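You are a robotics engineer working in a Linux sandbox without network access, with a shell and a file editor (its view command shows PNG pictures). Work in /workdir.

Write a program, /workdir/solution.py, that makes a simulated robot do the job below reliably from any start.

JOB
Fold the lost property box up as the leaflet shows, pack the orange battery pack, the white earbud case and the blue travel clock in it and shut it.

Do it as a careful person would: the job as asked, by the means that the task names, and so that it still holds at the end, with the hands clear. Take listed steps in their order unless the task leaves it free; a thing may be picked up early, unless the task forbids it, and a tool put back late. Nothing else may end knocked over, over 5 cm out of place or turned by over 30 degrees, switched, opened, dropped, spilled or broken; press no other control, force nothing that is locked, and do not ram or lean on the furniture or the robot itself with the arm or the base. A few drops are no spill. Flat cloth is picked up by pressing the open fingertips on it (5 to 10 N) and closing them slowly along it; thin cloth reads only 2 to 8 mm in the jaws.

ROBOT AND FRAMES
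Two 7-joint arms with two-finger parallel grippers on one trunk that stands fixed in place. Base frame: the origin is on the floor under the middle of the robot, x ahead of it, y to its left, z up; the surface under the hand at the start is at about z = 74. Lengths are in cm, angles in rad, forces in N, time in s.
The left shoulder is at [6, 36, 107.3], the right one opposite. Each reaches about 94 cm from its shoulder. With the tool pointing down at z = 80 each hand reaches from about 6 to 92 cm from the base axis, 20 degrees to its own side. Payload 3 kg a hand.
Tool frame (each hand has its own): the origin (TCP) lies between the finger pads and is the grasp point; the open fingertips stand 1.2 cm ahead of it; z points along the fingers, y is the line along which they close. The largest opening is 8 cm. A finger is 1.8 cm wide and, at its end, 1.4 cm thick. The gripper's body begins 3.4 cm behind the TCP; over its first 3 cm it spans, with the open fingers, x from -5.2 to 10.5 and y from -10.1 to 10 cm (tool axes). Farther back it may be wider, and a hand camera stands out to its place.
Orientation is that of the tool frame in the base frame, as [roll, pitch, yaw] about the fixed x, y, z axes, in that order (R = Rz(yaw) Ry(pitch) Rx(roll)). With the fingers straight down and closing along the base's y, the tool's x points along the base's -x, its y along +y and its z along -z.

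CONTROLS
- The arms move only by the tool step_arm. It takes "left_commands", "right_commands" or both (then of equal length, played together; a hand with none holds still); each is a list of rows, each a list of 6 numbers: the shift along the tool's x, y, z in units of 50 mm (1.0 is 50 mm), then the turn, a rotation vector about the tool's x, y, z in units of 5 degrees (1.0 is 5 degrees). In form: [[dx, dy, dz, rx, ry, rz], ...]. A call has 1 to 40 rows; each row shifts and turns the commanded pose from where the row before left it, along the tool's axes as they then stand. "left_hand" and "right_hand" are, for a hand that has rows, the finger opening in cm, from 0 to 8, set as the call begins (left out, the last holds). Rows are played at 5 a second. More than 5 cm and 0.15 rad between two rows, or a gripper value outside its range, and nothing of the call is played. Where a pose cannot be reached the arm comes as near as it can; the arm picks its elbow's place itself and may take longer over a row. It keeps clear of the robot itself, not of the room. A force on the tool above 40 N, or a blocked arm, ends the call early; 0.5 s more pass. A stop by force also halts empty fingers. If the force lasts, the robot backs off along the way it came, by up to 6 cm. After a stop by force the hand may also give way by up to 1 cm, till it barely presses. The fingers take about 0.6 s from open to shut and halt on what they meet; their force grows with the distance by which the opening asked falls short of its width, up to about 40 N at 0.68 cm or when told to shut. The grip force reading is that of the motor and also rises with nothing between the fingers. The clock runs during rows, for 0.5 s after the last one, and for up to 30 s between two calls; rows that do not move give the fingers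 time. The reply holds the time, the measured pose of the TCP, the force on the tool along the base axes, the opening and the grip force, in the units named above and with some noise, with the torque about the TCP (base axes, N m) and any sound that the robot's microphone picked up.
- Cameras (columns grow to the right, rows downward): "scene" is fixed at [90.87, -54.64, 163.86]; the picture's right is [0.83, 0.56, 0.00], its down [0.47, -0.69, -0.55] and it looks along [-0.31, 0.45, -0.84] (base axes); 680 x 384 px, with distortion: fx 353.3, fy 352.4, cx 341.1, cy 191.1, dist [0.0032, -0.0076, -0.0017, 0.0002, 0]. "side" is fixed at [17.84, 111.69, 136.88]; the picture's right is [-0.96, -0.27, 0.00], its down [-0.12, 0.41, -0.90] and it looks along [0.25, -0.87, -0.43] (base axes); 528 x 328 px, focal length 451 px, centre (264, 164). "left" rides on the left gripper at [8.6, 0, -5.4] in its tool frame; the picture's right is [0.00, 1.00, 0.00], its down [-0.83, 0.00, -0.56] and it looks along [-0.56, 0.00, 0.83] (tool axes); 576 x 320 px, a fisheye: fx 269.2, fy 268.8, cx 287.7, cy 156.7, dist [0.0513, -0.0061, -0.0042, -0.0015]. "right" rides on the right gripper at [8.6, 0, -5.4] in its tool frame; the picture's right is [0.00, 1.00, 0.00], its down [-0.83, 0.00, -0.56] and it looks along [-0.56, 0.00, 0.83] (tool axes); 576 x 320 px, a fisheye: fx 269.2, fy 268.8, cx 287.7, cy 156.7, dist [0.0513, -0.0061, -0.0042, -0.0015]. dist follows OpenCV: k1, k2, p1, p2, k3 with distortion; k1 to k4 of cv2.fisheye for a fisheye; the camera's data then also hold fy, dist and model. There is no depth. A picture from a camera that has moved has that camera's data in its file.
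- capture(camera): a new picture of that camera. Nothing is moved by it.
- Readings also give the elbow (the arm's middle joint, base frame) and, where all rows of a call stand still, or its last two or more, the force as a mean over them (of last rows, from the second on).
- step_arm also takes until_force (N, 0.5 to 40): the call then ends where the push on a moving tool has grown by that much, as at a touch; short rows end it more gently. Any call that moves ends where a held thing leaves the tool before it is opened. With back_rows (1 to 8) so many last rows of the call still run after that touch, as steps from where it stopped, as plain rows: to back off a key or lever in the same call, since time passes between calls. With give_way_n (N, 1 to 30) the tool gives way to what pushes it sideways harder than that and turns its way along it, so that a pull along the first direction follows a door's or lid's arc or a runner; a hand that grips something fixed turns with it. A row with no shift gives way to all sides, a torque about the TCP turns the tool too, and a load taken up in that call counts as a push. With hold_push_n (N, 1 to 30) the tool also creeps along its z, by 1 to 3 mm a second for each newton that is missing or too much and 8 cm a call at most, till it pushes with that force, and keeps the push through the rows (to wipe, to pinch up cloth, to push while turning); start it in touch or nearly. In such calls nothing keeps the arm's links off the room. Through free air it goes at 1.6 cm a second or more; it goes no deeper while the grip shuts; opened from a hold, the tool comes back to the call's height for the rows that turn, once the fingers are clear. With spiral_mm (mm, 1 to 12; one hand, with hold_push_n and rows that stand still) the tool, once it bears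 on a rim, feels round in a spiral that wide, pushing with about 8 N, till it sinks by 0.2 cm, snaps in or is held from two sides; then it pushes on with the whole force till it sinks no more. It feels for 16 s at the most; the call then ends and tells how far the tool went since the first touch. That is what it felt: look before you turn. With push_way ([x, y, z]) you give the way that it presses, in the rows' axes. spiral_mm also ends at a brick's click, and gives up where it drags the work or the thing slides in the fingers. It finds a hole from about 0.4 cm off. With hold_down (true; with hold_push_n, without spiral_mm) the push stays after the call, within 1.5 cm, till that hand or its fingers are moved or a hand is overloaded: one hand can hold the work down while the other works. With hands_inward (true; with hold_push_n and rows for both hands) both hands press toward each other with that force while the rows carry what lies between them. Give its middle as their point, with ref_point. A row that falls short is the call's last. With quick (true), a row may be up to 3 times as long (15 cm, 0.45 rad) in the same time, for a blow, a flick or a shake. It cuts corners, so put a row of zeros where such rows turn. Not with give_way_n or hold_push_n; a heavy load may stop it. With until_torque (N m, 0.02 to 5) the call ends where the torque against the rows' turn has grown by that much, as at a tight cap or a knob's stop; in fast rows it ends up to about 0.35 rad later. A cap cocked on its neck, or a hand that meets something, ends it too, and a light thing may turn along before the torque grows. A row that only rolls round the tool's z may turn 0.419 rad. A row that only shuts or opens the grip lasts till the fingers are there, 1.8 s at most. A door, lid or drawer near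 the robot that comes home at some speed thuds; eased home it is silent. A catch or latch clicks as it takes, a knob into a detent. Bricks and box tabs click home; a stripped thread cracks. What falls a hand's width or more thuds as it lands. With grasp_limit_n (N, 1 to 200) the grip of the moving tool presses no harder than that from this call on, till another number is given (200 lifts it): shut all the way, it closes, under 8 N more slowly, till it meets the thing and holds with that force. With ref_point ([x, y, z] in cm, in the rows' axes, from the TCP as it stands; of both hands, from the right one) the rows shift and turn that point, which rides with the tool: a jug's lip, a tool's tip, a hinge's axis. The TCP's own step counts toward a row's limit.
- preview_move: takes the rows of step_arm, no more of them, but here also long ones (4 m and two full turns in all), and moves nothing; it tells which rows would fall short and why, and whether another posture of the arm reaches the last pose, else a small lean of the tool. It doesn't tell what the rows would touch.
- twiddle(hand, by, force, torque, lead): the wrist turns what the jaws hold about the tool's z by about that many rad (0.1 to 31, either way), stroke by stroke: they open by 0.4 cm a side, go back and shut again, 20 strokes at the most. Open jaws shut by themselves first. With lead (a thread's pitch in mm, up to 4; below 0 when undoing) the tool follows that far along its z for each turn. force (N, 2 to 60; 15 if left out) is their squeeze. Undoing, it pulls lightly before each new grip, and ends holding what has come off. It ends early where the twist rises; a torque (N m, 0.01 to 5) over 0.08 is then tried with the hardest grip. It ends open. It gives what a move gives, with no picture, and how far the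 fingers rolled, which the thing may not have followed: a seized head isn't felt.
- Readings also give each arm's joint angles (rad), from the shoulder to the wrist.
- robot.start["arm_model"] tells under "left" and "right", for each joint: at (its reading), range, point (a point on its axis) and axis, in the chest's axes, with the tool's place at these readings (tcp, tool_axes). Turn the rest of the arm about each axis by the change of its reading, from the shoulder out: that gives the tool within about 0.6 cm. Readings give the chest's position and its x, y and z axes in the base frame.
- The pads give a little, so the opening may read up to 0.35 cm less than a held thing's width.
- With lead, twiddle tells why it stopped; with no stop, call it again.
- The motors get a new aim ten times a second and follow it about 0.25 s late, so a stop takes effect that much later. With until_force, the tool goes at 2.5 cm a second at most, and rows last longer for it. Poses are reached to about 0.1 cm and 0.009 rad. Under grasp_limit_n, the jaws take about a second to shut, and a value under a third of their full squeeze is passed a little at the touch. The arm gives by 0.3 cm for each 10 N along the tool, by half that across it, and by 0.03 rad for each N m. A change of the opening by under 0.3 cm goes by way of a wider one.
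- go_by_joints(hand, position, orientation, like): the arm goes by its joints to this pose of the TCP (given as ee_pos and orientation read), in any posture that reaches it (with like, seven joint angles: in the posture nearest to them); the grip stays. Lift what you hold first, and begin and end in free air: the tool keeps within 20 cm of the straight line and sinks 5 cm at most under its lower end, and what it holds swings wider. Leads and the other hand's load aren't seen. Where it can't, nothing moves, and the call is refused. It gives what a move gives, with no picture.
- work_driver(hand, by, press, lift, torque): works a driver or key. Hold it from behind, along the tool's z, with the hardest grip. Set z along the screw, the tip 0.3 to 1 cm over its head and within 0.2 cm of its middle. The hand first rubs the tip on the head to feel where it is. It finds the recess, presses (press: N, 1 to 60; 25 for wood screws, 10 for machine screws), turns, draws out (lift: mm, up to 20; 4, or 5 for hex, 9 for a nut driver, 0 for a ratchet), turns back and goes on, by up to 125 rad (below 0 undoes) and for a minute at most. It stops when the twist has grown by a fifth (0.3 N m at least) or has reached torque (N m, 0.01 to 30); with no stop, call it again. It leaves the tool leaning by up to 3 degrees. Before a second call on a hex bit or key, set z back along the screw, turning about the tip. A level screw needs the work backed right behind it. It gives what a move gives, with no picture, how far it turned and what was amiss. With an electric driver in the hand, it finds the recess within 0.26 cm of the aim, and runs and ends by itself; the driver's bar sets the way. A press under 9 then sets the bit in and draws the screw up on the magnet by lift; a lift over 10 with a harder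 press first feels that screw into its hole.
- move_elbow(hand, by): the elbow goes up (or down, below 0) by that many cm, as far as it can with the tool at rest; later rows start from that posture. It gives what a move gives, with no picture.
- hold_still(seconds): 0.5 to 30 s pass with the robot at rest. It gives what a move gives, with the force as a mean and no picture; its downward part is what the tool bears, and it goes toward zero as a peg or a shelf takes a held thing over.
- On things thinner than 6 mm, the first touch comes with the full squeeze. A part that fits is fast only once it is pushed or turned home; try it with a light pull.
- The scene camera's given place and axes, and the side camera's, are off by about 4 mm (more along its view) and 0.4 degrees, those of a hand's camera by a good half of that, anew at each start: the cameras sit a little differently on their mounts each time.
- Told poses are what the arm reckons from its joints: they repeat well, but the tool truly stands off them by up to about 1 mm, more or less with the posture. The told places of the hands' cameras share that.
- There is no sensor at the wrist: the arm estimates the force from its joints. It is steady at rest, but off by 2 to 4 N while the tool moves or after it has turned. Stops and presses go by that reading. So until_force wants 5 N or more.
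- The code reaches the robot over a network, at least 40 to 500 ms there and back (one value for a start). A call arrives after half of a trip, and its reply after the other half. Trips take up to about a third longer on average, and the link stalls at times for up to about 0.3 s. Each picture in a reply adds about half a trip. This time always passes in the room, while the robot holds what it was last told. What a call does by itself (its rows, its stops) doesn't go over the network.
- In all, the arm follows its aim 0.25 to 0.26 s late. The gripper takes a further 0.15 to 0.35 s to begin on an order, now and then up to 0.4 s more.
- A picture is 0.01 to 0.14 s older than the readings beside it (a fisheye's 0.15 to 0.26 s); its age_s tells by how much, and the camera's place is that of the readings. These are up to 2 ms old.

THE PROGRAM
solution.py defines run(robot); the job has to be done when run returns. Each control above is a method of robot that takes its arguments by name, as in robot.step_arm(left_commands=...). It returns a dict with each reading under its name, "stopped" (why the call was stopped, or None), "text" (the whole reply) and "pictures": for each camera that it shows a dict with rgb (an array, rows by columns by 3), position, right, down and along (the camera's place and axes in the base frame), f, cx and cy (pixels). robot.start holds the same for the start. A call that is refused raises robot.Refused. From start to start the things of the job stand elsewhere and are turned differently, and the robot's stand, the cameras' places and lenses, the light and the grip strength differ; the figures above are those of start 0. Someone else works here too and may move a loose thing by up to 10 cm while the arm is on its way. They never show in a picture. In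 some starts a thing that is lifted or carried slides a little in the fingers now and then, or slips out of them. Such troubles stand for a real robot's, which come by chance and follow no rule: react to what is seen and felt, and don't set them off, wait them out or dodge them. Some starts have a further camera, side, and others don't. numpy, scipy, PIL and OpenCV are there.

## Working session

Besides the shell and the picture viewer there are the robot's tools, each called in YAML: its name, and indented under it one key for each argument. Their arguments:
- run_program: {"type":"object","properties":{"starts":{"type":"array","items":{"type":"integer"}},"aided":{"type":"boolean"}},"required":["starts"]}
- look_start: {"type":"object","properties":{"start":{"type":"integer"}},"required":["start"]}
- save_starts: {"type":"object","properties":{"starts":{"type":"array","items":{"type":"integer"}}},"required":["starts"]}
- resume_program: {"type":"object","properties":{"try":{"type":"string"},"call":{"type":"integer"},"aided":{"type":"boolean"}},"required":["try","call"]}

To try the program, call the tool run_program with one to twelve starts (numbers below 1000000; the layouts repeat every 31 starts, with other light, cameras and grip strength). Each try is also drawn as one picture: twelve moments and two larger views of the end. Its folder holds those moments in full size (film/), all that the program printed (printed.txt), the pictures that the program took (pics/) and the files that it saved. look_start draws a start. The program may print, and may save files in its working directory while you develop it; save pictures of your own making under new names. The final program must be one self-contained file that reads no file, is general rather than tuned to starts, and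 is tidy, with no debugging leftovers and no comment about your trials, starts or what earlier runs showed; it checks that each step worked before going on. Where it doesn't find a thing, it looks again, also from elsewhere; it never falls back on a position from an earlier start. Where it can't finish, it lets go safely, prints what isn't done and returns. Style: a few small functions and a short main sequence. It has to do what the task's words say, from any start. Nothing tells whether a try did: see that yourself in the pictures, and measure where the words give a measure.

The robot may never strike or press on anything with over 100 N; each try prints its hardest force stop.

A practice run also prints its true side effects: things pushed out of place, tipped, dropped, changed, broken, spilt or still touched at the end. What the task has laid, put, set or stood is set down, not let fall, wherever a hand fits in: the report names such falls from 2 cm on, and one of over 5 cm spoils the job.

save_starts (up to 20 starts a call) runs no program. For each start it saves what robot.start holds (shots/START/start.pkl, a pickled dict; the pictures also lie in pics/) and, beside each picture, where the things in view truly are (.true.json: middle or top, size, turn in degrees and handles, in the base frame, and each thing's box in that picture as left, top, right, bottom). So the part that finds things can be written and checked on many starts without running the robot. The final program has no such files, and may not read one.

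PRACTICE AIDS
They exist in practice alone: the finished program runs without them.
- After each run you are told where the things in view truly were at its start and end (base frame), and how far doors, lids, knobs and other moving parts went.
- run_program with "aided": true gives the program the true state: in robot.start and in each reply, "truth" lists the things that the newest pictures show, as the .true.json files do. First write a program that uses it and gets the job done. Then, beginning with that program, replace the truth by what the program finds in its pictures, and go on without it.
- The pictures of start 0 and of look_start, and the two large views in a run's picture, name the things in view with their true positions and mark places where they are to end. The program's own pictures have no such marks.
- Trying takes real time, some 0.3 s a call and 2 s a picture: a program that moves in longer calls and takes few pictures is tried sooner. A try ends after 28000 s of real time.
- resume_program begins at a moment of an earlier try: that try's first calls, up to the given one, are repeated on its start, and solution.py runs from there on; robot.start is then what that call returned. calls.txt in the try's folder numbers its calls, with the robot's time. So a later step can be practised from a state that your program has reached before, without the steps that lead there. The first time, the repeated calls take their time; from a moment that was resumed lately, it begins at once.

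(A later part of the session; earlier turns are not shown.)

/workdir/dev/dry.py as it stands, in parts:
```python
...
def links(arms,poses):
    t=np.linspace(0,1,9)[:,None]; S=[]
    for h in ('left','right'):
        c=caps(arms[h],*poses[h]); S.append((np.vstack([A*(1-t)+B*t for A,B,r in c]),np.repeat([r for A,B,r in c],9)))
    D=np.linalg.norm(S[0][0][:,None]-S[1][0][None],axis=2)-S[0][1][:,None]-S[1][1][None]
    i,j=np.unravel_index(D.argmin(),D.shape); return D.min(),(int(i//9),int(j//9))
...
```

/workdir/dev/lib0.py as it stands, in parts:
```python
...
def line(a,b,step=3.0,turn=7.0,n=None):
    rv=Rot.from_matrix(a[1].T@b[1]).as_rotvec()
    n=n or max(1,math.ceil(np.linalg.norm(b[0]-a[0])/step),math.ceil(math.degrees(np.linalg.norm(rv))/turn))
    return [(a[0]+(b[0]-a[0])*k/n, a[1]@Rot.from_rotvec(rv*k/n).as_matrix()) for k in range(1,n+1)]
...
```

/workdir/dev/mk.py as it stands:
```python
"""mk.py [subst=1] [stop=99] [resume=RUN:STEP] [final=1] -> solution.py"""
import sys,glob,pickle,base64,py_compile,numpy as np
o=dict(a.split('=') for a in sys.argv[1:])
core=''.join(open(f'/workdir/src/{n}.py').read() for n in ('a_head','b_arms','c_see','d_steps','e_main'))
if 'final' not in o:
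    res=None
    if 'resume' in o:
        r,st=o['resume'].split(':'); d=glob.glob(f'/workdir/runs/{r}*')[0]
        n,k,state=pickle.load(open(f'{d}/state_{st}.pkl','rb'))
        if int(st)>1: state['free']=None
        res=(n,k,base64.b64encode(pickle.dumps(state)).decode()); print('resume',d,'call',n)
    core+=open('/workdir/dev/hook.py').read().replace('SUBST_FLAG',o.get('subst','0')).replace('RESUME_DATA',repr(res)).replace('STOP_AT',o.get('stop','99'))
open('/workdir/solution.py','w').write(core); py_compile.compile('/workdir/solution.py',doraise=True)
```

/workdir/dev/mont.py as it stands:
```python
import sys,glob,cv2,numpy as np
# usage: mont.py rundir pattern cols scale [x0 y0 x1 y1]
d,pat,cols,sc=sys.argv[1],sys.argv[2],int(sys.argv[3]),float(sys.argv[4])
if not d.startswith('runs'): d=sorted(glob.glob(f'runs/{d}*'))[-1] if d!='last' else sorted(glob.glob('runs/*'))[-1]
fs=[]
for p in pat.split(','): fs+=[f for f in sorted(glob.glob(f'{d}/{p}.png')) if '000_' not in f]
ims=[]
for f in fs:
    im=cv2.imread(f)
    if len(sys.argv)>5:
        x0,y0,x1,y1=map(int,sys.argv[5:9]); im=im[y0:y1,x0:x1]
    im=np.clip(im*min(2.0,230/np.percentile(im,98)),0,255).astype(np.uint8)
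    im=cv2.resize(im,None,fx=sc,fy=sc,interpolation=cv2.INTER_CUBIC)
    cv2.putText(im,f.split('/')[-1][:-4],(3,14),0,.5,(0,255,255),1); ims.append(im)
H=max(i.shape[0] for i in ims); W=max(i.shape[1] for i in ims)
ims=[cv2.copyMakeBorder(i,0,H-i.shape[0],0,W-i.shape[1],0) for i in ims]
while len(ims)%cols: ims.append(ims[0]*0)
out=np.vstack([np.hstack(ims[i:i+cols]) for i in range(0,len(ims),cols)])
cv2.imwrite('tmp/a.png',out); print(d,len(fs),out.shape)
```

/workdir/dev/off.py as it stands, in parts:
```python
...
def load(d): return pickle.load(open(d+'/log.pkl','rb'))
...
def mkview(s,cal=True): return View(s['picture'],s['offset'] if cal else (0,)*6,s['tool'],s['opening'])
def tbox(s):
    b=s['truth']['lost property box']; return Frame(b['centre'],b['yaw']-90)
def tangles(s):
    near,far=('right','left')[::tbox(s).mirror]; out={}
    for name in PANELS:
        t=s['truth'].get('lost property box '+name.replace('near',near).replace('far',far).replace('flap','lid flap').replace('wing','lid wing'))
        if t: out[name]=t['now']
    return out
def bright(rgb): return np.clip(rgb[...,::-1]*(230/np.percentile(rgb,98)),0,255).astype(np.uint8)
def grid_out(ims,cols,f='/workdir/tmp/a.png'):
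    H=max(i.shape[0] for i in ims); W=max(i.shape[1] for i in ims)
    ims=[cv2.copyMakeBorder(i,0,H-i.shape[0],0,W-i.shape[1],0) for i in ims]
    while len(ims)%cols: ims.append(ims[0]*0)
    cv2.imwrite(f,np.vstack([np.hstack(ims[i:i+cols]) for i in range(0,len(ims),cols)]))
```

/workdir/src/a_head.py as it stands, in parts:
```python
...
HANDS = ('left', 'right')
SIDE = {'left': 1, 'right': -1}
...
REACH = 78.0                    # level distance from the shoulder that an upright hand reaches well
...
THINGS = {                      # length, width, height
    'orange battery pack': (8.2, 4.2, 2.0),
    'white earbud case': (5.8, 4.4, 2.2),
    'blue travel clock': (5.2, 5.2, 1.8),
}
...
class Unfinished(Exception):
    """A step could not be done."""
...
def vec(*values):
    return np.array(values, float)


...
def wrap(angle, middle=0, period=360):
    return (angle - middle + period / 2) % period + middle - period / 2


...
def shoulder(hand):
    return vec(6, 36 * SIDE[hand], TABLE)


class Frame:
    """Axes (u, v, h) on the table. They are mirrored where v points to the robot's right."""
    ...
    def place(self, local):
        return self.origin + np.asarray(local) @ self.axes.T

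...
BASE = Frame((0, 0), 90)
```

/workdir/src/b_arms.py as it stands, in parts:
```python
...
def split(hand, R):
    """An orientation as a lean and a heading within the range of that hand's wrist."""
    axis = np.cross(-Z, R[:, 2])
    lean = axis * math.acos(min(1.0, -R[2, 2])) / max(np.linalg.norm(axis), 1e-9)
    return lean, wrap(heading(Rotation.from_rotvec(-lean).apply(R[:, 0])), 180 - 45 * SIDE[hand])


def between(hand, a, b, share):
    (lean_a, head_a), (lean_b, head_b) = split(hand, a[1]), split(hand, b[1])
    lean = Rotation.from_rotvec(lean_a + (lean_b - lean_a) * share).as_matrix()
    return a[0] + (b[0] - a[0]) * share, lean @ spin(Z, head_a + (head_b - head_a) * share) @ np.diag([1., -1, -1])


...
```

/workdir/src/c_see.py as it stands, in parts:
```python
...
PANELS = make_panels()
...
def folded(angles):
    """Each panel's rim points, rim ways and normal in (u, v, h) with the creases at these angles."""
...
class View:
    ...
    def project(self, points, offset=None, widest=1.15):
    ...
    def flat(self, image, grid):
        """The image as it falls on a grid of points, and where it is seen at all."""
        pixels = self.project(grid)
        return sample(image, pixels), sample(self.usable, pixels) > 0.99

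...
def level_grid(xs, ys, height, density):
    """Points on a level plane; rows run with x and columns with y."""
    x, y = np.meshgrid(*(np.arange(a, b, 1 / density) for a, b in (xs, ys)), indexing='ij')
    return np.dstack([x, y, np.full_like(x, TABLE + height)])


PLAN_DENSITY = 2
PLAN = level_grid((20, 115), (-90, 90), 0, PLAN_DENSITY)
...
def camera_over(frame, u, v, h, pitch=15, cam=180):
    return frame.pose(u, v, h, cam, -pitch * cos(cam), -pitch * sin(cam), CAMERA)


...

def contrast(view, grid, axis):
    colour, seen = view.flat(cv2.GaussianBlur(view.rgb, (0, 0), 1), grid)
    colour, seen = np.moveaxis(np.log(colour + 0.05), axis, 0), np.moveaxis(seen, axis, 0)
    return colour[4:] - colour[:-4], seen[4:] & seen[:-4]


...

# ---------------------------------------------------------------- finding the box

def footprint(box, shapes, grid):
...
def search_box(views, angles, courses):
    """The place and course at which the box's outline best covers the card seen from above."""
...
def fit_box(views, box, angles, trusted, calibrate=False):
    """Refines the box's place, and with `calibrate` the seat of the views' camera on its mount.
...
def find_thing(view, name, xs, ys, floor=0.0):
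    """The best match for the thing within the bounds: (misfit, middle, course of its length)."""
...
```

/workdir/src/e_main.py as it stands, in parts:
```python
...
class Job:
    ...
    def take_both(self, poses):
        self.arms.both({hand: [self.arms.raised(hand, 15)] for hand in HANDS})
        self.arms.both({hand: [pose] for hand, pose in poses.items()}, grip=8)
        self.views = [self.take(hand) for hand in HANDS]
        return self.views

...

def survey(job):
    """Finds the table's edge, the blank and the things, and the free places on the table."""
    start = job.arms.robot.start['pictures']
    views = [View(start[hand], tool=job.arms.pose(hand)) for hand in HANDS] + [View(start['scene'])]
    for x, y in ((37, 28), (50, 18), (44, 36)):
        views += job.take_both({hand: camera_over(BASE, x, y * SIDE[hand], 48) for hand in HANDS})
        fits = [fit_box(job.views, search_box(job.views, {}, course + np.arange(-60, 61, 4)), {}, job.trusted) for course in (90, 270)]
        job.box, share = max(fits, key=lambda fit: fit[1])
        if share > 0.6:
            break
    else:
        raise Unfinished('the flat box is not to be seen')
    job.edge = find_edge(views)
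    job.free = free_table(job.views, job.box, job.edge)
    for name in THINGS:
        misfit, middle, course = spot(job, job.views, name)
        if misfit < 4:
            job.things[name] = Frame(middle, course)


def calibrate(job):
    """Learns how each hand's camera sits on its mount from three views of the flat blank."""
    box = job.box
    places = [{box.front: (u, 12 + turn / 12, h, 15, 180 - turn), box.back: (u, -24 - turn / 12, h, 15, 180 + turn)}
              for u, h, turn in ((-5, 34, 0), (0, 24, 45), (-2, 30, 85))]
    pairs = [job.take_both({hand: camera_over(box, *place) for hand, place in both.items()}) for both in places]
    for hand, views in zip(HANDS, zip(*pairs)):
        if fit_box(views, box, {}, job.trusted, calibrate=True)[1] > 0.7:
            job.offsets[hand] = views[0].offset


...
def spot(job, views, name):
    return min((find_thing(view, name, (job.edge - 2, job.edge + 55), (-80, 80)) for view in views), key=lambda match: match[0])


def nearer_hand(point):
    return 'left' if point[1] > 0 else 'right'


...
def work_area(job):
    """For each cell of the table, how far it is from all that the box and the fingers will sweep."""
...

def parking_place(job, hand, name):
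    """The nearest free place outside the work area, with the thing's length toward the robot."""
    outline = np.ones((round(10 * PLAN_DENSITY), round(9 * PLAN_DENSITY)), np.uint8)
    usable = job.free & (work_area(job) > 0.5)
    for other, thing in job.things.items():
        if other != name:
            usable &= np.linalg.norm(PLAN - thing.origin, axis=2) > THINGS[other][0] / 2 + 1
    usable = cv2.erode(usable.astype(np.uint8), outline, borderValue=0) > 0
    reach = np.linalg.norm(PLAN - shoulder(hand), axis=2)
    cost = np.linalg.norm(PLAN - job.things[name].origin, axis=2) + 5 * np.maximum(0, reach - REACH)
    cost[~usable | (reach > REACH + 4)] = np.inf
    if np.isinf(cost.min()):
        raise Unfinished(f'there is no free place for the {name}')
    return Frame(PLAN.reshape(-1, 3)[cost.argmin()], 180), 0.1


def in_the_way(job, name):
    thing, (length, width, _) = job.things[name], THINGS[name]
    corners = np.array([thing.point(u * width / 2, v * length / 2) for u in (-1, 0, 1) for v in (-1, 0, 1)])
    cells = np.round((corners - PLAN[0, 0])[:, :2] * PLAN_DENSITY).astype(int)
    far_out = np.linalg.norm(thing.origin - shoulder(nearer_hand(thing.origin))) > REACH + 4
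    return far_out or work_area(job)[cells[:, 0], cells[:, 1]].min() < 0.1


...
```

```bash
cd /workdir; python3 - <<'E'
p='src/c_see.py'; s=open(p).read()
a=s.index('def contrast'); b=s.index('# ---------------------------------------------------------------- finding the box')
s=s[:a]+'''def first_line(views, grid):
    """A point of the first row of the grid along which the colour changes from end to end."""
    changes = []
    for view in views:
        colour, seen = view.flat(np.log(cv2.GaussianBlur(view.rgb, (0, 0), 0.8) + 0.05), grid)
        seen &= cv2.dilate(view.flat(view.warm, grid)[0], np.ones((7, 3))) < 0.36
        colour = cv2.blur(colour, (5, 1))
        changes.append(np.ma.array(np.linalg.norm(colour[4:] - colour[:-4], axis=2), mask=~(seen[4:] & seen[:-4])))
    changes = np.ma.hstack(changes)
    strength = np.ma.median(changes, 1).filled(0) * (changes.count(1) > 30)
    first = np.argmax(strength > max(0.045, 0.45 * strength.max()))
    return grid[2 + first + strength[first:first + 5].argmax(), 0]


def find_edge(views, box):
    """The x of the table's near edge."""
    return first_line(views, level_grid((25, box.origin[0]), (-44, 54), 0, 4)[::-1])[0]


def free_table(views, box, edge):
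    """The cells of the plan that show bare table: plain ground that joins the blank without a line between."""
    across = level_grid((edge + 2, edge + 26), (44, 90), 0, 4).transpose(1, 0, 2)
    left, right = first_line(views[0::2], across)[1], first_line(views[1::2], across * vec(1, -1, 1))[1]
    lines = seen = False
    for view in views:
        colour, visible = view.flat(cv2.GaussianBlur(np.log(view.rgb + 0.05), (0, 0), 1.2), PLAN)
        change = cv2.morphologyEx(colour, cv2.MORPH_GRADIENT, np.ones((3, 3))).max(2)
        visible = cv2.erode(visible.astype(np.uint8), np.ones((3, 3))) > 0
        lines, seen = lines | visible & (change > 0.1), seen | visible
    on_table = (PLAN[..., 0] > edge + 1) & (PLAN[..., 1] < left - 1) & (PLAN[..., 1] > right + 1)
    plain = cv2.morphologyEx((seen & ~lines & on_table).astype(np.uint8), cv2.MORPH_OPEN, np.ones((7, 7)))
    _, regions = cv2.connectedComponents(plain, connectivity=4)
    blank = footprint(box, folded({}), PLAN)
    beside = cv2.dilate(blank, np.ones((15, 15))) > blank
    return np.isin(regions, regions[beside]) & (plain > 0)


'''+s[b:]
open(p,'w').write(s)
p='src/e_main.py'; s=open(p).read()
a=s.index('def survey'); b=s.index('def calibrate')
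s=s[:a]+'''def survey(job):
    """Finds the blank, the table's edge, the free places on the table and the things."""
    views = []
    for x, y, h in ((37, 28, 48), (54, 22, 42), (46, 36, 44), (44, 16, 50)):
        views += job.take_both({hand: camera_over(BASE, x, y * SIDE[hand], h) for hand in HANDS})
        if len(views) > 2:
            fits = [fit_box(views, search_box(views, {}, course + np.arange(-60, 61, 4)), {}, job.trusted) for course in (90, 270)]
            job.box, share = max(fits, key=lambda fit: fit[1])
            if share > 0.5:
                break
    else:
        raise Unfinished('the flat box is not to be seen')
    job.edge = find_edge(views[:2], job.box)
    job.free = free_table(views, job.box, job.edge)
    for name in THINGS:
        misfit, middle, course = spot(job, views, name)
        if misfit < 4:
            job.things[name] = Frame(middle, course)


'''+s[b:]
open(p,'w').write(s)
E
cat > tmp/t3.py <<'E'
exec(open('/workdir/dev/off.py').read())
ims=[]
class J: pass
for d in sorted(glob.glob('runs/033*')):
    L,S=load(d); V=[mkview(s) for s in S[:4]]; T=S[-1]['truth']; job=J(); job.things={}
    t0=time.time()
    fits=[fit_box(V, search_box(V, {}, course + np.arange(-60, 61, 4)), {}, list(PANELS)) for course in (90, 270)]
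    job.box,sh=max(fits,key=lambda f:f[1]); job.edge=find_edge(V[:2],job.box); job.free=free_table(V,job.box,job.edge)
    tb=tbox(S[1]); out=f"{d[-2:]} e={job.edge} {(job.box.origin-tb.origin)[:2]} {wrap(job.box.course-tb.course):.1f} sh {fits[0][1]:.2f} {fits[1][1]:.2f}"
    for name,s in zip(THINGS,S[4:]):
        m,p,a=spot(job,V,name); c=vec(*T[name]['centre'][:2])
        out+=f" | {name[0]} {m:.1f} {np.linalg.norm(p[:2]-c):.1f}"; job.things[name]=Frame(p,a)
        m,p,a=find_thing(mkview(s),name,c[0]+vec(-18,18),c[1]+vec(-18,18))
        out+=f" / {m:.1f} "+(f"{p[:2]-c} {wrap(a-T[name]['yaw'],0,90):.0f}" if p is not None else '')
    print(out)
    im=np.dstack([job.free*120,job.free*120,job.free*120+(work_area(job)==0)*120]).astype(np.uint8)
    px=lambda p:tuple(int(v) for v in ((p-PLAN[0,0])[1::-1]*2))
    for name in THINGS:
        a=job.things[name]; cv2.circle(im,px(a.origin),4,(0,255,0),1)
        if in_the_way(job,name):
            try:
                g,_=parking_place(job,nearer_hand(a.origin),name); cv2.line(im,px(a.origin),px(g.origin),(0,255,255),1); job.things[name]=g
                cv2.rectangle(im,px(g.origin-vec(4,2,0)),px(g.origin+vec(4,2,0)),(255,255,0),1)
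            except Unfinished as e: print('   ',e)
    ims.append(im)
grid_out(ims,3)
E
python3 tmp/t3.py
```

```text
34 e=35.0 [0.16 0.3 ] 0.1 sh 0.91 0.47 | o 0.3 0.3 / 0.3 [-0.3  -0.12] 1 | w 0.4 0.3 / 0.4 [-0.25 -0.05] 0 | b 0.4 0.5 / 0.3 [0.2 0.2] -0
43 e=45.0 [ 0.06 -0.1 ] -0.4 sh 0.48 0.96 | o 0.1 0.1 / 0.3 [ 0.05 -0.14] 1 | w 2.1 0.3 / 0.9 [ 0.09 -0.06] -1 | b 0.9 0.2 / 0.3 [0.05 0.13] 1
47 e=49.75 [-0.26 -0.05] 0.3 sh 0.89 0.46 | o 0.6 0.1 / 0.8 [-0.2 -0.2] -1 | w 0.8 0.6 / 1.2 [-0.3 -0.2] 4 | b 0.4 0.3 / 0.4 [-0.08 -0.06] -1
49 e=54.75 [-0.25  0.13] 0.2 sh 0.85 0.46 | o 0.4 0.4 / 0.5 [-0.2  0. ] 0 | w 0.7 0.8 / 1.3 [-0.18  0.16] -1 | b 0.5 0.1 / 0.4 [0.06 0.04] 1
51 e=50.0 [-0.13 -0.05] -0.3 sh 0.97 0.47 | o 0.3 0.2 / 0.2 [-0.04 -0.19] -0 | w 1.0 0.5 / 0.5 [ 0.01 -0.14] -1 | b 0.5 0.3 / 0.3 [-0.18 -0.12] 0
56 e=49.75 [-0.11 -0.2 ] -0.4 sh 0.96 0.50 | o 0.3 0.3 / 0.4 [-0.35 -0.18] 1 | w 0.6 0.2 / 0.6 [-0.31 -0.12] 0 | b 0.6 0.1 / 0.4 [-0.01 -0.16] 1
58 e=49.5 [ 0.06 -0.34] -0.2 sh 0.96 0.52 | o 0.0 0.2 / 0.2 [-0.01 -0.1 ] -1 | w 0.4 1.2 / 1.1 [0. 0.] -2 | b 0.9 0.2 / 0.6 [ 0.19 -0.11] -1
60 e=39.5 [-0.33 -0.18] 0.4 sh 0.91 0.43 | o 0.3 0.2 / 0.3 [-0.17 -0.27] -0 | w 1.3 0.7 / 1.1 [-0.16 -0.28] 1 | b 0.6 0.2 / 0.2 [-0.31 -0.05] -1
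```

View /workdir/tmp/a.png

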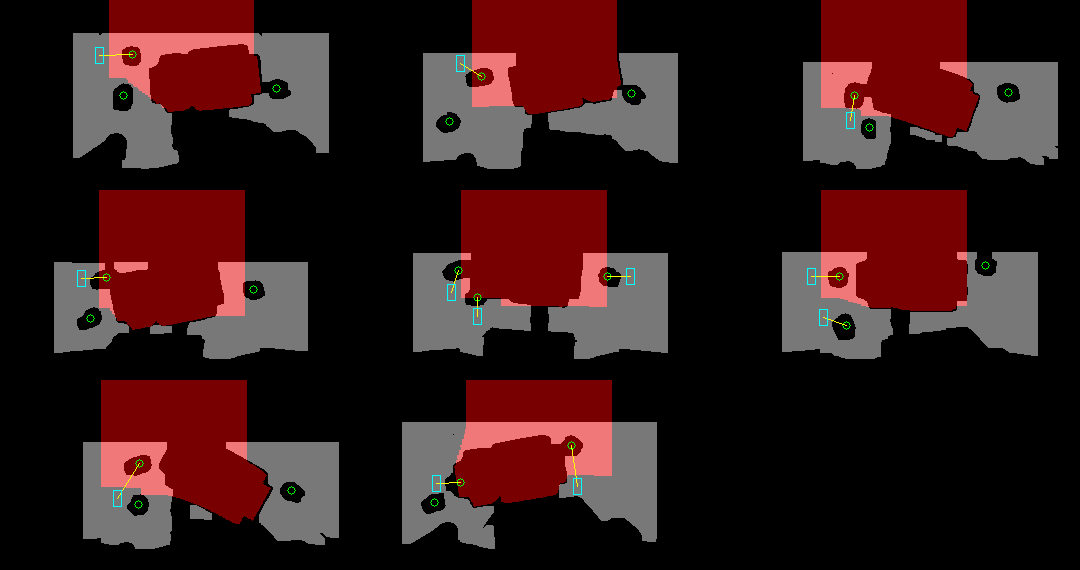

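```bash
cd /workdir; python3 - <<'E'
p='src/e_main.py'; s=open(p).read()
a=s.index('def parking_place'); b=s.index('def in_the_way')
s=s[:a]+'''def parking_place(job, hand, name):
    """The nearest free place outside the work area, with room for the fingers and the hand above them."""
    def widened(cells, x, y):
        return cv2.dilate(cells.astype(np.uint8), np.ones((x * PLAN_DENSITY, y * PLAN_DENSITY), np.uint8)) > 0

    taken, clutter = ~job.free | (work_area(job) < 0.5), ~job.free & (PLAN[..., 0] > job.edge + 35)
    for other, thing in job.things.items():
        distance = np.linalg.norm(PLAN - thing.origin, axis=2)
        taken |= (distance < THINGS[other][0] / 2 + 1) & (other != name)
        clutter &= distance > 8
    reach = np.linalg.norm(PLAN - shoulder(hand), axis=2)
    cost = np.linalg.norm(PLAN - job.things[name].origin, axis=2) + 5 * np.maximum(0, reach - REACH)
    cost[widened(taken, 10, 9) | widened(clutter, 8, 22) | (reach > REACH + 3)] = np.inf
    if np.isinf(cost.min()):
        raise Unfinished(f'there is no free place for the {name}')
    return Frame(PLAN.reshape(-1, 3)[cost.argmin()], 180), 0.1


'''+s[b:]
s=s.replace("shoulder(nearer_hand(thing.origin))) > REACH + 4","shoulder(nearer_hand(thing.origin))) > REACH + 3.5")
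open(p,'w').write(s)
E
python3 tmp/t3.py | grep -c "no free"; python3 dev/mk.py subst=1
```

```text
0
```

run_program:
  starts: [0]
  aided: true

```text
start 0: the program ran to its end; ended at 662 s after 316 calls; force stops 2, the hardest at 50 N; side effects: none; picture: runs/034_start0/film.png
truly, at the start (base frame, cm): lost property box middle [49.7, 7.9, 74.1], turned -168.0 degrees; orange battery pack middle [46.3, -35.9, 75.0], turned 118.0 degrees; lost property box inside top [49.7, 7.7, 74.2], turned -168.0 degrees; white earbud case middle [62.0, -49.9, 75.1], turned -145.0 degrees; blue travel clock middle [64.1, 34.8, 74.9], turned 67.0 degrees; lost property box front wall middle [47.4, 18.7, 74.1], turned to -0.0 degrees (shut 90.0, open 0.0); lost property box wall top middle [46.8, 21.5, 74.1], turned to -0.0 degrees (shut 90.0, open 0.0); lost property box inner wall middle [46.2, 24.2, 74.1], turned to -0.0 degrees (shut 90.0, open 0.0); lost property box left front ear middle [59.3, 21.3, 74.1], turned to -0.0 degrees (shut 90.0, open 0.0); lost property box right front ear middle [35.5, 16.2, 74.1], turned to -0.0 degrees (shut 90.0, open 0.0); lost property box left side middle [61.6, 10.4, 74.1], turned to 0.0 degrees (shut 90.0, open 0.0); lost property box right side middle [37.8, 5.3, 74.1], turned to 0.0 degrees (shut 90.0, open 0.0); lost property box lid flap middle [56.4, -23.5, 74.1], turned to 0.0 degrees (shut 90.0, open 0.0); lost property box back wall middle [52.0, -3.0, 74.1], turned to -0.0 degrees (shut 90.0, open 0.0); lost property box left back ear middle [63.9, -0.3, 74.1], turned to 0.0 degrees (shut 90.0, open 0.0); lost property box right back ear middle [40.1, -5.5, 74.1], turned to 0.0 degrees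 (shut 90.0, open 0.0)
truly, at the end (base frame, cm): lost property box middle [44.8, -0.9, 74.1], turned 177.0 degrees; orange battery pack middle [45.8, -47.9, 75.0], turned 180.0 degrees; lost property box inside top [44.8, -1.0, 74.2], turned 177.0 degrees; white earbud case middle [62.0, -49.9, 75.1], turned -145.0 degrees; blue travel clock middle [64.2, 45.0, 74.9], turned 90.0 degrees; lost property box inner wall middle [45.3, 8.9, 80.2], turned to 54.9 degrees (shut 90.0, open 0.0); lost property box wall top middle [45.5, 10.8, 78.4], turned to 34.8 degrees (shut 90.0, open 0.0); lost property box left front ear middle [51.9, 7.0, 76.7], turned to 87.8 degrees (shut 90.0, open 0.0); lost property box front wall middle [45.4, 9.2, 76.1], turned to 51.1 degrees (shut 90.0, open 0.0); lost property box right front ear middle [38.6, 7.8, 76.7], turned to 88.0 degrees (shut 90.0, open 0.0); lost property box lid middle [43.6, -22.6, 74.1], turned to 0.1 degrees (shut 90.0, open 0.0); lost property box left side middle [54.4, -1.4, 76.7], turned to 89.8 degrees (shut 90.0, open 0.0); lost property box left lid wing middle [54.8, -23.7, 74.1], turned to 1.2 degrees (shut 90.0, open 0.0); lost property box left back ear middle [51.2, -9.4, 76.7], turned to 91.7 degrees (shut 90.0, open 0.0); lost property box lid flap middle [43.0, -32.9, 74.1], turned to 0.1 degrees (shut 90.0, open 0.0); lost property box back wall middle [44.2, -12.0, 74.1], turned to -0.2 degrees (shut 90.0, open 0.0)
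truly, parts that move: lost property box front wall turns from 90 (shut) to 0 (open) degrees: -0 at the start, -0 to 90.5 on the way, 51.1 at the end; lost property box wall top turns from 90 (shut) to 0 (open) degrees: -0 at the start, -0 to 60 on the way, 34.8 at the end; lost property box inner wall turns from 90 (shut) to 0 (open) degrees: -0 at the start, -0 to 121.3 on the way, 54.9 at the end; lost property box left front ear turns from 90 (shut) to 0 (open) degrees: -0 at the start, -54.7 to 143.2 on the way, 87.8 at the end; lost property box right front ear turns from 90 (shut) to 0 (open) degrees: -0 at the start, -50.8 to 141.1 on the way, 88 at the end; lost property box left side turns from 90 (shut) to 0 (open) degrees: 0 at the start, -0.1 to 156.4 on the way, 89.8 at the end; lost property box right side turns from 90 (shut) to 0 (open) degrees: 0 at the start, 0 to 157 on the way, 90 at the end; lost property box lid flap turns from 90 (shut) to 0 (open) degrees: 0 at the start, 0 to 0.2 on the way, 0.1 at the end
edge 34.75 box [49.57  7.72] 103 {'orang': array([ 45.91, -36.42]), 'white': array([ 61.77, -50.48]), 'blue ': array([63.78, 34.73])}
[17] orang at [ 45.91 -36.32],117 err=[-0.39 -0.42],-1
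[31] blue  at [63.84 34.68],68 err=[-0.26 -0.12],1
[46] bring_blank box=[49.7  7.9],102 err=[-0.32 -0.36],0.2
[56] bring_blank box=[45.7 -0.9],95 err=[-0.34 -0.38],0.2
[66] bring_blank box=[45.3 -1.1],93 err=[-0.27 -0.31],-0.3
[76] bring_blank box=[45. -1.],91 err=[-0.19 -0.27],0.4
[100] bring_blank box=[45. -1.],91 err=[-0.03  0.1 ],-0.1
[116] fold_sides box=[45.1 -0.8],90 err=[-0.02  0.13],-0.2 FS=11
[133] fold_sides box=[45.2 -0.6],89 err=[-0.03  0.02],-0.1 NS=91 NBE=-29 NFE=-20
[150] fold_sides box=[45.  -0.8],88 err=[0.01 0.12],-0.3 FS=91 FBE=-23 FFE=-28
[167] fold_ears box=[45.1 -0.8],88 err=[-0.06  0.11],-0.5 FS=85 FBE=92
   far back ear: seen 96.0 true 92.4
[184] fold_ears box=[45.1 -0.7],88 err=[-0.03  0.07],-0.4 NS=85 NBE=93
[201] fold_ears box=[45.1 -0.7],88 err=[-0.05  0.05],-0.3 NFE=82
   near front ear: seen 106.0 true 82.2
[218] fold_ears box=[45.  -0.7],88 err=[-0.05  0.06],-0.4 FFE=84
   far front ear: seen 94.0 true 83.5
  !![220] fold_front/act/pinch_side/pinch: right hand out of reach, approached as far as the arm can: row 3 (row 3: the arm would meet the other arm; short by 0.9 cm and 0.0 rad)
[254] fold_front box=[44.8 -0.7],88 err=[0.23 0.06],-1.3 FW=51 WT=33 IW=68 NS=88 NFE=87 FS=89 FFE=87
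  !![270] fold_front/act/roll_inner_wall: stopped in row 3 (left hand): the force on the tool passed its limit at 50 N (the readings are from after the stop); the commanded pose is now the measured one
roll the front wall over: stopped in row 3 (left hand): the force on the tool passed its limit at 50 N (the readings are from after the stop); the commanded pose is now the measured one
[282] fold_front box=[44.8 -0.7],87 err=[0.05 0.04],-0.7 IW=56 NBE=91
  !![298] fold_front/act/roll_inner_wall: stopped in row 3 (left hand): the force on the tool passed its limit at 50 N (the readings are from after the stop); the commanded pose is now the measured one
roll the front wall over: stopped in row 3 (left hand): the force on the tool passed its limit at 50 N (the readings are from after the stop); the commanded pose is now the measured one
[310] fold_front box=[44.8 -0.9],87 err=[-0.03  0.02],-0.3 WT=35
Stopped: could not roll the front wall over. Not done: the front wall, the back wall and the flap, the wings, packing, shutting the lid.
```

```bash
cd /workdir; cat > dev/lg.py <<'E'
"""lg.py RUN FROM TO: tool poses in the box frame, forces, true angles"""
exec(open('/workdir/dev/off.py').read())
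d=sorted(glob.glob(f'runs/{sys.argv[1]}*'))[0]; L,S=load(d); a,b=int(sys.argv[2]),int(sys.argv[3]); T={}; last={}
def short(n): return ''.join(w[0] for w in n.split()).upper() if ' ' in n else n
for n,tag,name,args,r in L:
    T.update({x['name']:x for x in r.get('truth') or []})
    if not a<=n<=b or 'left_ee_pos' not in r or name=='capture': continue
    s={'truth':T}
    if 'lost property box' in T: box=tbox(s); A=tangles(s)
    else: x=[q for q in S if q['n']<=n and q['box']][-1]; box=Frame(*x['box']); A={}
    ch={k:v for k,v in A.items() if abs(v-last.get(k,-99))>1}; last.update(ch)
    out=f"{n} {tag.split('/')[-1][:14]}"
    for h in HANDS:
        if h+'_commands' in args or name!='step_arm':
            R=Rotation.from_euler('xyz',r[h+'_orientation']).as_matrix(); p=(vec(*r[h+'_ee_pos'])+R[:,2]*1.2-box.origin)@box.axes
            out+=f" {h[0]}{p.round(2)} F{(vec(*r[h+'_wrist_force'])@box.axes).round().astype(int)} w={r[h+'_gripper_width']}"
    print(out,*[f'{short(k)}={v:.0f}' for k,v in ch.items()],f'B={box.origin[:2]},{wrap(box.course):.0f}' if ch else '', (r['stopped'] or '')[:40])
E
python3 dev/lg.py 034 219 254; grep -h "shut\|free\|up " runs/026*/printed.txt | tail -6;  grep -h "shut\|free\|up " runs/022*/printed.txt | tail -5
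```

```text
219 pinch r[ 9.51 -5.87  8.92] F[3 0 6] w=4.47 FW=0 WT=0 IW=-0 BW=-0 lid=0 flap=0 NS=85 NW=0 NBE=93 NFE=82 FS=85 FW=1 FBE=92 FFE=84 B=[45.  -0.7],88 
220 pinch r[ 9.57 -5.89  4.31] F[3 1 3] w=4.47  
221 pinch r[ 9.65 -5.86  4.32] F[2 1 6] w=0.12 FS=89 B=[44.9 -0.7],88 
222 scoop l[ 7.23 22.95  2.18] F[1 3 0] w=0.0  
223 scoop r[ 7.68 -5.77 10.08] F[6 4 6] w=0.12 FS=91 B=[44.6 -0.7],88 
224 scoop l[ 7.19 19.05  2.14] F[ 0  5 -1] w=0.0  
225 scoop r[ 9.76 -5.72  4.38] F[-1  2  8] w=0.12 FW=13 WT=7 IW=6 FS=89 B=[44.6 -0.8],88 
226 raise_front_wa l[7.37 9.14 9.1 ] F[2 2 0] w=0.0 FW=86 NFE=89 FFE=89 B=[44.7 -0.8],88 
227 raise_front_wa l[7.38 9.15 9.11] F[2 2 0] w=0.0 r[ 9.67 -5.8   4.33] F[2 3 6] w=0.12  
228 raise_front_wa l[ 7.38 18.32  8.82] F[ 1  1 -1] w=0.0 FW=46 WT=1 IW=1 NFE=82 FFE=87 B=[44.7 -0.7],88 
229 roll_inner_wal l[-0.54 24.23  5.13] F[-2  3 -1] w=5.64  
230 roll_inner_wal l[-0.72 16.44  5.21] F[-2  4  1] w=5.64 FW=29 WT=27 IW=33 FFE=86 B=[44.8 -0.9],88 
231 roll_inner_wal l[-0.67 13.31  6.34] F[-2  2  0] w=5.67 FW=48 IW=36 NS=84 FFE=87 B=[44.7 -0.9],88 
232 roll_inner_wal l[-0.71 10.32  6.51] F[-1  2  0] w=5.64 FW=68 NFE=86 FFE=88 B=[44.7 -0.8],88 
233 roll_inner_wal l[-0.71  8.3   6.27] F[-3  3  1] w=5.64 FW=84 WT=23 IW=32 NFE=89 B=[44.7 -0.8],88 
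234 roll_inner_wal l[-0.71  6.95  5.99] F[-3  2  0] w=5.64 FW=90 WT=25 IW=33 NFE=92 FFE=90 B=[44.7 -0.8],88 
235 roll_inner_wal l[-0.68  6.53  5.23] F[-2  2  1] w=5.67 WT=38 IW=39 NFE=94 B=[44.7 -0.8],88 
236 roll_inner_wal l[-0.7   6.42  4.54] F[-2  1  1] w=5.64 WT=48 IW=45 B=[44.7 -0.8],88 
237 roll_inner_wal l[-0.74  6.53  3.68] F[-1  0  1] w=5.16 FW=89 WT=53 IW=55 NS=86 NFE=92 B=[44.7 -0.8],88 
238 roll_inner_wal l[-0.74  6.72  2.93] F[-2  1  0] w=4.56 WT=59 IW=65 NFE=90 B=[44.7 -0.7],88 
239 roll_inner_wal l[-0.85  6.88  2.47] F[-1  0  0] w=3.99 FW=88 IW=74 NS=87 B=[44.8 -0.7],87 
240 roll_inner_wal l[-0.99  7.2   2.02] F[-1 -1 -1] w=3.39 IW=85 B=[44.8 -0.7],87 
241 roll_inner_wal l[-0.87  7.37  1.95] F[-2 -1 -1] w=2.64 IW=94 B=[44.8 -0.5],87 
242 roll_inner_wal l[-0.96  7.81  1.83] F[-2 -3 -1] w=1.8 FW=89 IW=106 B=[44.8 -0.5],87 
243 roll_inner_wal l[-0.97  8.11  1.85] F[-3 -2 -2] w=1.14 IW=116 NS=88 FS=90 B=[44.9 -0.5],87 
244 roll_inner_wal l[-0.98  8.22  1.92] F[-4 -2  0] w=0.6 FW=90 IW=121 B=[44.8 -0.6],87 
245 let_go l[-0.98  8.21  1.92] F[-3 -1 -1] w=3.0 FW=89 WT=50 IW=111 B=[44.8 -0.6],87 
246 let_go l[-0.85  8.29 10.79] F[-1  1 -1] w=3.0 FW=51 WT=33 IW=68 NFE=87 FS=89 FFE=87 B=[44.7 -0.7],87 
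247 let_go r[ 9.64 -5.87  4.32] F[2 0 6] w=4.02  
248 let_go r[ 9.64 -5.92 10.87] F[3 1 7] w=4.02  
249 look l[-0.81  8.31 13.85] F[-2  0 -1] w=3.0 r[ 9.64 -5.86 13.84] F[3 0 6] w=4.02  
250 look l[ 2.82 12.   21.32] F[-3 -1  1] w=8.01 r[  2.64 -21.97  21.38] F[1 0 3] w=8.01  
251 look l[ 2.82 12.   21.32] F[-3 -1  1] w=8.01 r[  2.63 -21.96  21.38] F[1 0 2] w=8.01  
253 look l[ 2.82 12.   21.32] F[-3 -1  0] w=8.01 r[  2.63 -21.96  21.38] F[3 1 1] w=8.01  
[115] all free r p=[ 9.66 -6.24 10.06] F=[ 1.  -0.9  2.3] w=3.96 oF=[-1  1 -1] Eb+=92 Eb-=93 Ef+=90 Ef-=90 FW=90 IW=96 S+=90 S-=90 WT=83 box=46.9,-1.1,179
[131] up r p=[ 4.3  -9.84  8.22] F=[ -2.1 -10.6  15.1] w=0.0 oF=[-2  9 -2] BW=41 Eb+=91 Eb-=93 LID=90 box=46.6,22.5,-179
[133] free r p=[  3.98 -39.23  26.37] F=[2.  1.5 3.5] w=0.0 oF=[-1  1 -1] BW=31 Eb+=91 Eb-=93 FL=-25 box=46.5,22.2,-180
[144] free r p=[  0.   -30.7   14.02] F=[-0.1  1.  -0.4] w=5.04 oF=[ 0  0 -1] BW=33 Eb+=91 FL=-24 LID=50 box=46.5,22.2,180
[156] free l p=[-18.03   1.96   9.01] F=[ 3.2 -1.4 -1.1] w=0.0 oF=[3 0 2] BW=17 Eb+=91 Eb-=92 FL=-24 LID=23 box=37.1,26.0,-153
[165]    free r p=[13.28 -2.9  10.21] F=[3.6 1.8 0.1] w=0.0 oF=[ 2  9 24] BW=17 Eb+=91 Eb-=92 box=37.3,25.7,-154,z76.5,t17
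[93] up l p=[ 6.87  9.43 10.23] F=[ 1.9  2.5 -1.9] w=0.0 oF=[ 1 -2  6] BW=2 Eb+=79 Eb-=80 Ef+=90 Ef-=89 FW=87 IW=6 LID=2 S+=90 WT=6 box=47.1,0.2,-175
[94] free l p=[ 7.06 18.58 10.08] F=[ 2.7  1.2 -0.6] w=0.0 oF=[0 0 6] BW=2 Eb+=79 Eb-=80 Ef+=88 Ef-=80 FW=46 LID=2 S+=90 box=47.1,0.2,-175
[111] shut l p=[-1.01  8.28  3.11] F=[-1.8  1.5 -0.1] w=0.63 oF=[ 2 -1  5] Eb+=79 Eb-=80 Ef+=90 Ef-=90 FW=90 IW=106 S+=91 S-=89 WT=75 box=47.2,0.2,-175
[113] free l p=[-0.94  8.3   9.96] F=[-0.1  1.5 -1.6] w=3.03 oF=[2 1 7] Eb+=79 Eb-=80 Ef+=90 Ef-=90 FW=90 IW=95 S+=90 S-=89 WT=84 box=47.1,0.2,-175
[115] all free r p=[ 9.7  -6.13  9.99] F=[ 0.9 -1.2  4.1] w=3.96 oF=[ 0  1 -2] Eb+=79 Eb-=80 Ef+=90 Ef-=90 FW=90 IW=95 S+=90 S-=89 WT=84 box=47.1,0.2,-175
```

```bash
cd /workdir; python3 dev/mont.py 034 'pics/21[5-9]_*,pics/25[0-4]_*' 2 1.3
```

```text
Traceback (most recent call last):
  File "/workdir/dev/mont.py", line 15, in <module>
    H=max(i.shape[0] for i in ims); W=max(i.shape[1] for i in ims)
ValueError: max() iterable argument is empty
```

View /workdir/tmp/a.png

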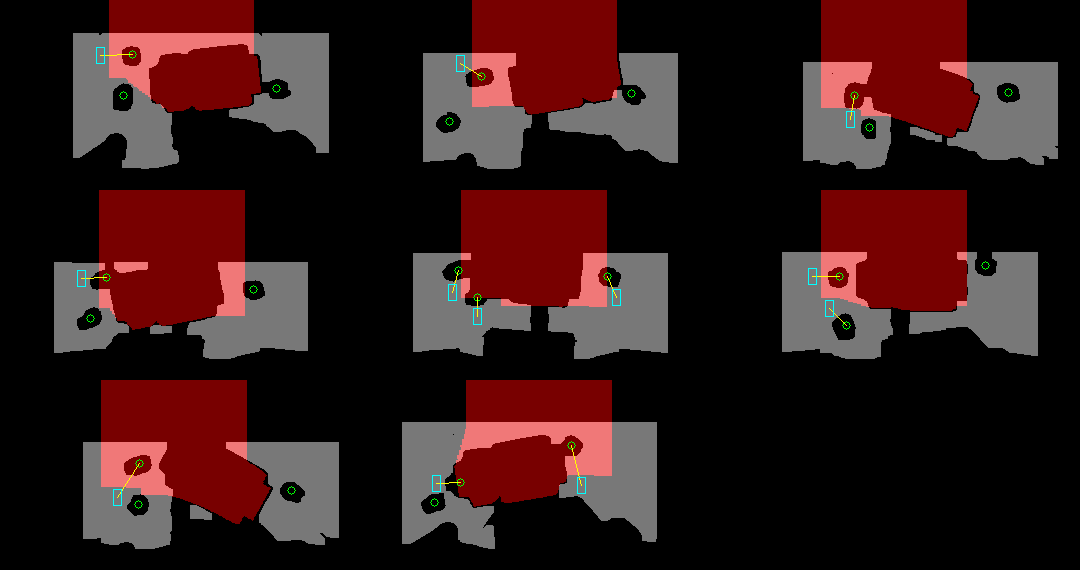

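```bash
cd /workdir; python3 dev/lg.py 034 258 272; cat > tmp/q.py <<'E'
exec(open('/workdir/dev/off.py').read())
sys.path.insert(0,'dev'); import dry
L,S=load(sorted(glob.glob(f'runs/{sys.argv[1]}*'))[0])
arms={h:dry.Arm(h) for h in HANDS}; F=None
for n,tag,name,args,r in L:
    if 'left_ee_pos' not in r: continue
    P={}
    for h in HANDS:
        a=arms[h]; a.q=np.array(r[h+'_joint angles']); x,Q,a.P,a.A=a.fk(a.q); P[h]=(x,Q)
    c,pair=dry.links(arms,P)
    if c<2.5 or (name=='hold_still' and tag.endswith('look') and n%3==0): print(n,tag[-30:],f'{c:.1f}',pair,arms['left'].q,arms['right'].q)
E
python3 tmp/q.py 034
```

```text
258 scoop l[ 7.15 22.82  2.26] F[ 1  1 -2] w=0.0 FW=51 WT=33 IW=68 BW=-0 lid=0 flap=0 NS=88 NW=0 NBE=92 NFE=87 FS=90 FW=1 FBE=92 FFE=88 B=[45.  -0.6],87 
259 scoop r[ 8.   -5.91  9.26] F[6 5 6] w=0.15 FS=91 B=[44.7 -0.6],87 
260 scoop l[ 7.53 18.66  2.16] F[ 0  3 -2] w=0.0  
261 scoop r[ 9.75 -5.89  3.43] F[1 2 9] w=0.15 FW=50 FS=89 B=[44.7 -0.4],86 
262 raise_front_wa l[7.24 8.87 9.07] F[1 2 0] w=0.0  
263 raise_front_wa l[7.25 8.9  9.08] F[1 2 0] w=0.0 r[ 9.76 -5.9   3.43] F[1 2 9] w=0.15  
264 raise_front_wa l[ 7.2  18.3   8.83] F[-1  1  0] w=0.0  
265 roll_inner_wal l[-1.04 23.86  5.09] F[-2  2 -1] w=5.64  
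266 roll_inner_wal l[-0.83 16.01  5.01] F[-3  2  0] w=5.64  
267 roll_inner_wal l[-0.85 12.95  6.36] F[-4  2 -2] w=5.64  
268 roll_inner_wal l[-0.8   9.91  6.51] F[-3  1  0] w=5.64  
269 roll_inner_wal l[-0.65  8.58  7.01] F[-8 13 19] w=5.55 FW=63 WT=58 IW=55 NFE=93 B=[44.8 -0.7],87 
270 roll_inner_wal l[-0.8   8.34  7.26] F[-3  5  5] w=5.76 WT=48 NS=90 NFE=88 B=[44.9 -0.8],86 stopped in row 3 (left hand): the force 
271 back_off l[-0.68  8.41  7.34] F[-4  2  0] w=5.76 WT=38 IW=56 B=[44.9 -0.8],87 
272 back_off l[-0.85 11.44 10.81] F[-3  2 -2] w=5.76 FW=51 WT=34 B=[44.8 -0.7],86 
45 bring_blank/look 15.7 (2, 2) [0.28 0.02 0.02 2.29 0.15 1.06 0.44] [-0.25  0.38  0.71  1.91 -0.2   1.21  0.34]
63 bring_blank/look 14.5 (2, 2) [0.48 0.07 0.01 2.24 0.16 1.06 0.49] [-0.46  0.04  0.74  2.28  0.02  1.08  0.18]
75 bring_blank/look 14.4 (2, 2) [0.46 0.07 0.04 2.24 0.15 1.06 0.46] [-0.5  -0.    0.77  2.32  0.07  1.07  0.18]
99 bring_blank/look 14.1 (2, 2) [0.41 0.07 0.09 2.23 0.14 1.07 0.43] [-0.57 -0.05  0.84  2.36  0.11  1.07  0.19]
132 fold_sides/look 11.0 (2, 2) [-1.42 -0.28  1.87  2.2   0.42  1.15  0.19] [-0.96 -0.11  1.23  2.36  0.19  1.08  0.15]
147 fold_sides/look 17.8 (2, 2) [-0.54  0.18  1.05  2.21 -0.03  1.08  0.52] [-1.48  0.22  1.78  2.37 -0.14  1.07  0.43]
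183 fold_ears/look 14.3 (2, 2) [-1.54 -0.22  2.    2.19  0.33  1.12  0.22] [-1.68  0.18  1.97  2.4  -0.08  1.05  0.41]
198 fold_ears/look 17.5 (2, 2) [-0.55  0.19  1.06  2.2  -0.04  1.08  0.51] [-1.69  0.17  1.98  2.4  -0.07  1.05  0.4 ]
279 fold_front/look 11.2 (2, 2) [ 0.67  0.1  -0.18  2.2   0.15  1.09  0.34] [-1.14 -0.41  1.39  2.39  0.51  1.17 -0.05]
290 old_front/act/raise_front_wall 2.4 (2, 3) [ 0.62  0.35 -0.09  2.29  0.74  0.47 -1.77] [-1.97 -0.66  2.49  2.15  1.4   0.67 -2.08]
309 fold_front/look 10.8 (2, 2) [ 0.76  0.1  -0.27  2.19  0.16  1.09  0.34] [-1.14 -0.45  1.38  2.39  0.54  1.19 -0.07]
```

```bash
cd /workdir; cat > dev/sh.py <<'E'
"""sh.py RUN n1,n2,.. [scale] [overlay]: crops of logged hand pictures around the box"""
exec(open('/workdir/dev/off.py').read())
d=sorted(glob.glob(f'runs/{sys.argv[1]}*'))[0]; L,S=load(d); ns=[int(x) for x in sys.argv[2].split(',')]; sc=float(sys.argv[3]) if len(sys.argv)>3 else 1.5
ims=[]
for n in ns:
    for s in [s for s in S if n-3<=s['n']<=n]:
        v=mkview(s); im=bright(s['picture']['rgb'].astype(float)); box=tbox(s) if 'lost property box' in s['truth'] else Frame(*s['box'])
        P=v.project(box.place(np.array([(u,w,h) for u in (-14,14) for w in (-16,16) for h in (0,6)])))
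        x0,y0=np.clip(P.min(0),0,None).astype(int); x1,y1=P.max(0).astype(int)
        if len(sys.argv)>4 and 'f' in sys.argv[4]: x0,y0,x1,y1=0,0,576,320
        im=cv2.resize(im[y0:y1,x0:x1],None,fx=sc,fy=sc,interpolation=cv2.INTER_CUBIC)
        if len(sys.argv)>4 and 'o' in sys.argv[4]:
            for pts,_,_ in folded(tangles(s) if 'lost property box' in s['truth'] else s['angles']).values():
                for p in (v.project(box.place(pts))-(x0,y0)+.5)*sc-.5: cv2.circle(im,tuple(p.round().astype(int).tolist()),1,(255,0,0),-1)
        cv2.putText(im,f"{s['n']} {s['hand']}",(3,14),0,.5,(0,255,255),1); ims.append(im)
grid_out(ims,2 if len(ims)<=4 or (len(sys.argv)>4 and 'f' in sys.argv[4]) else 4)
E
python3 dev/sh.py 034 218,254 2.4
```

```text
(no output)
```

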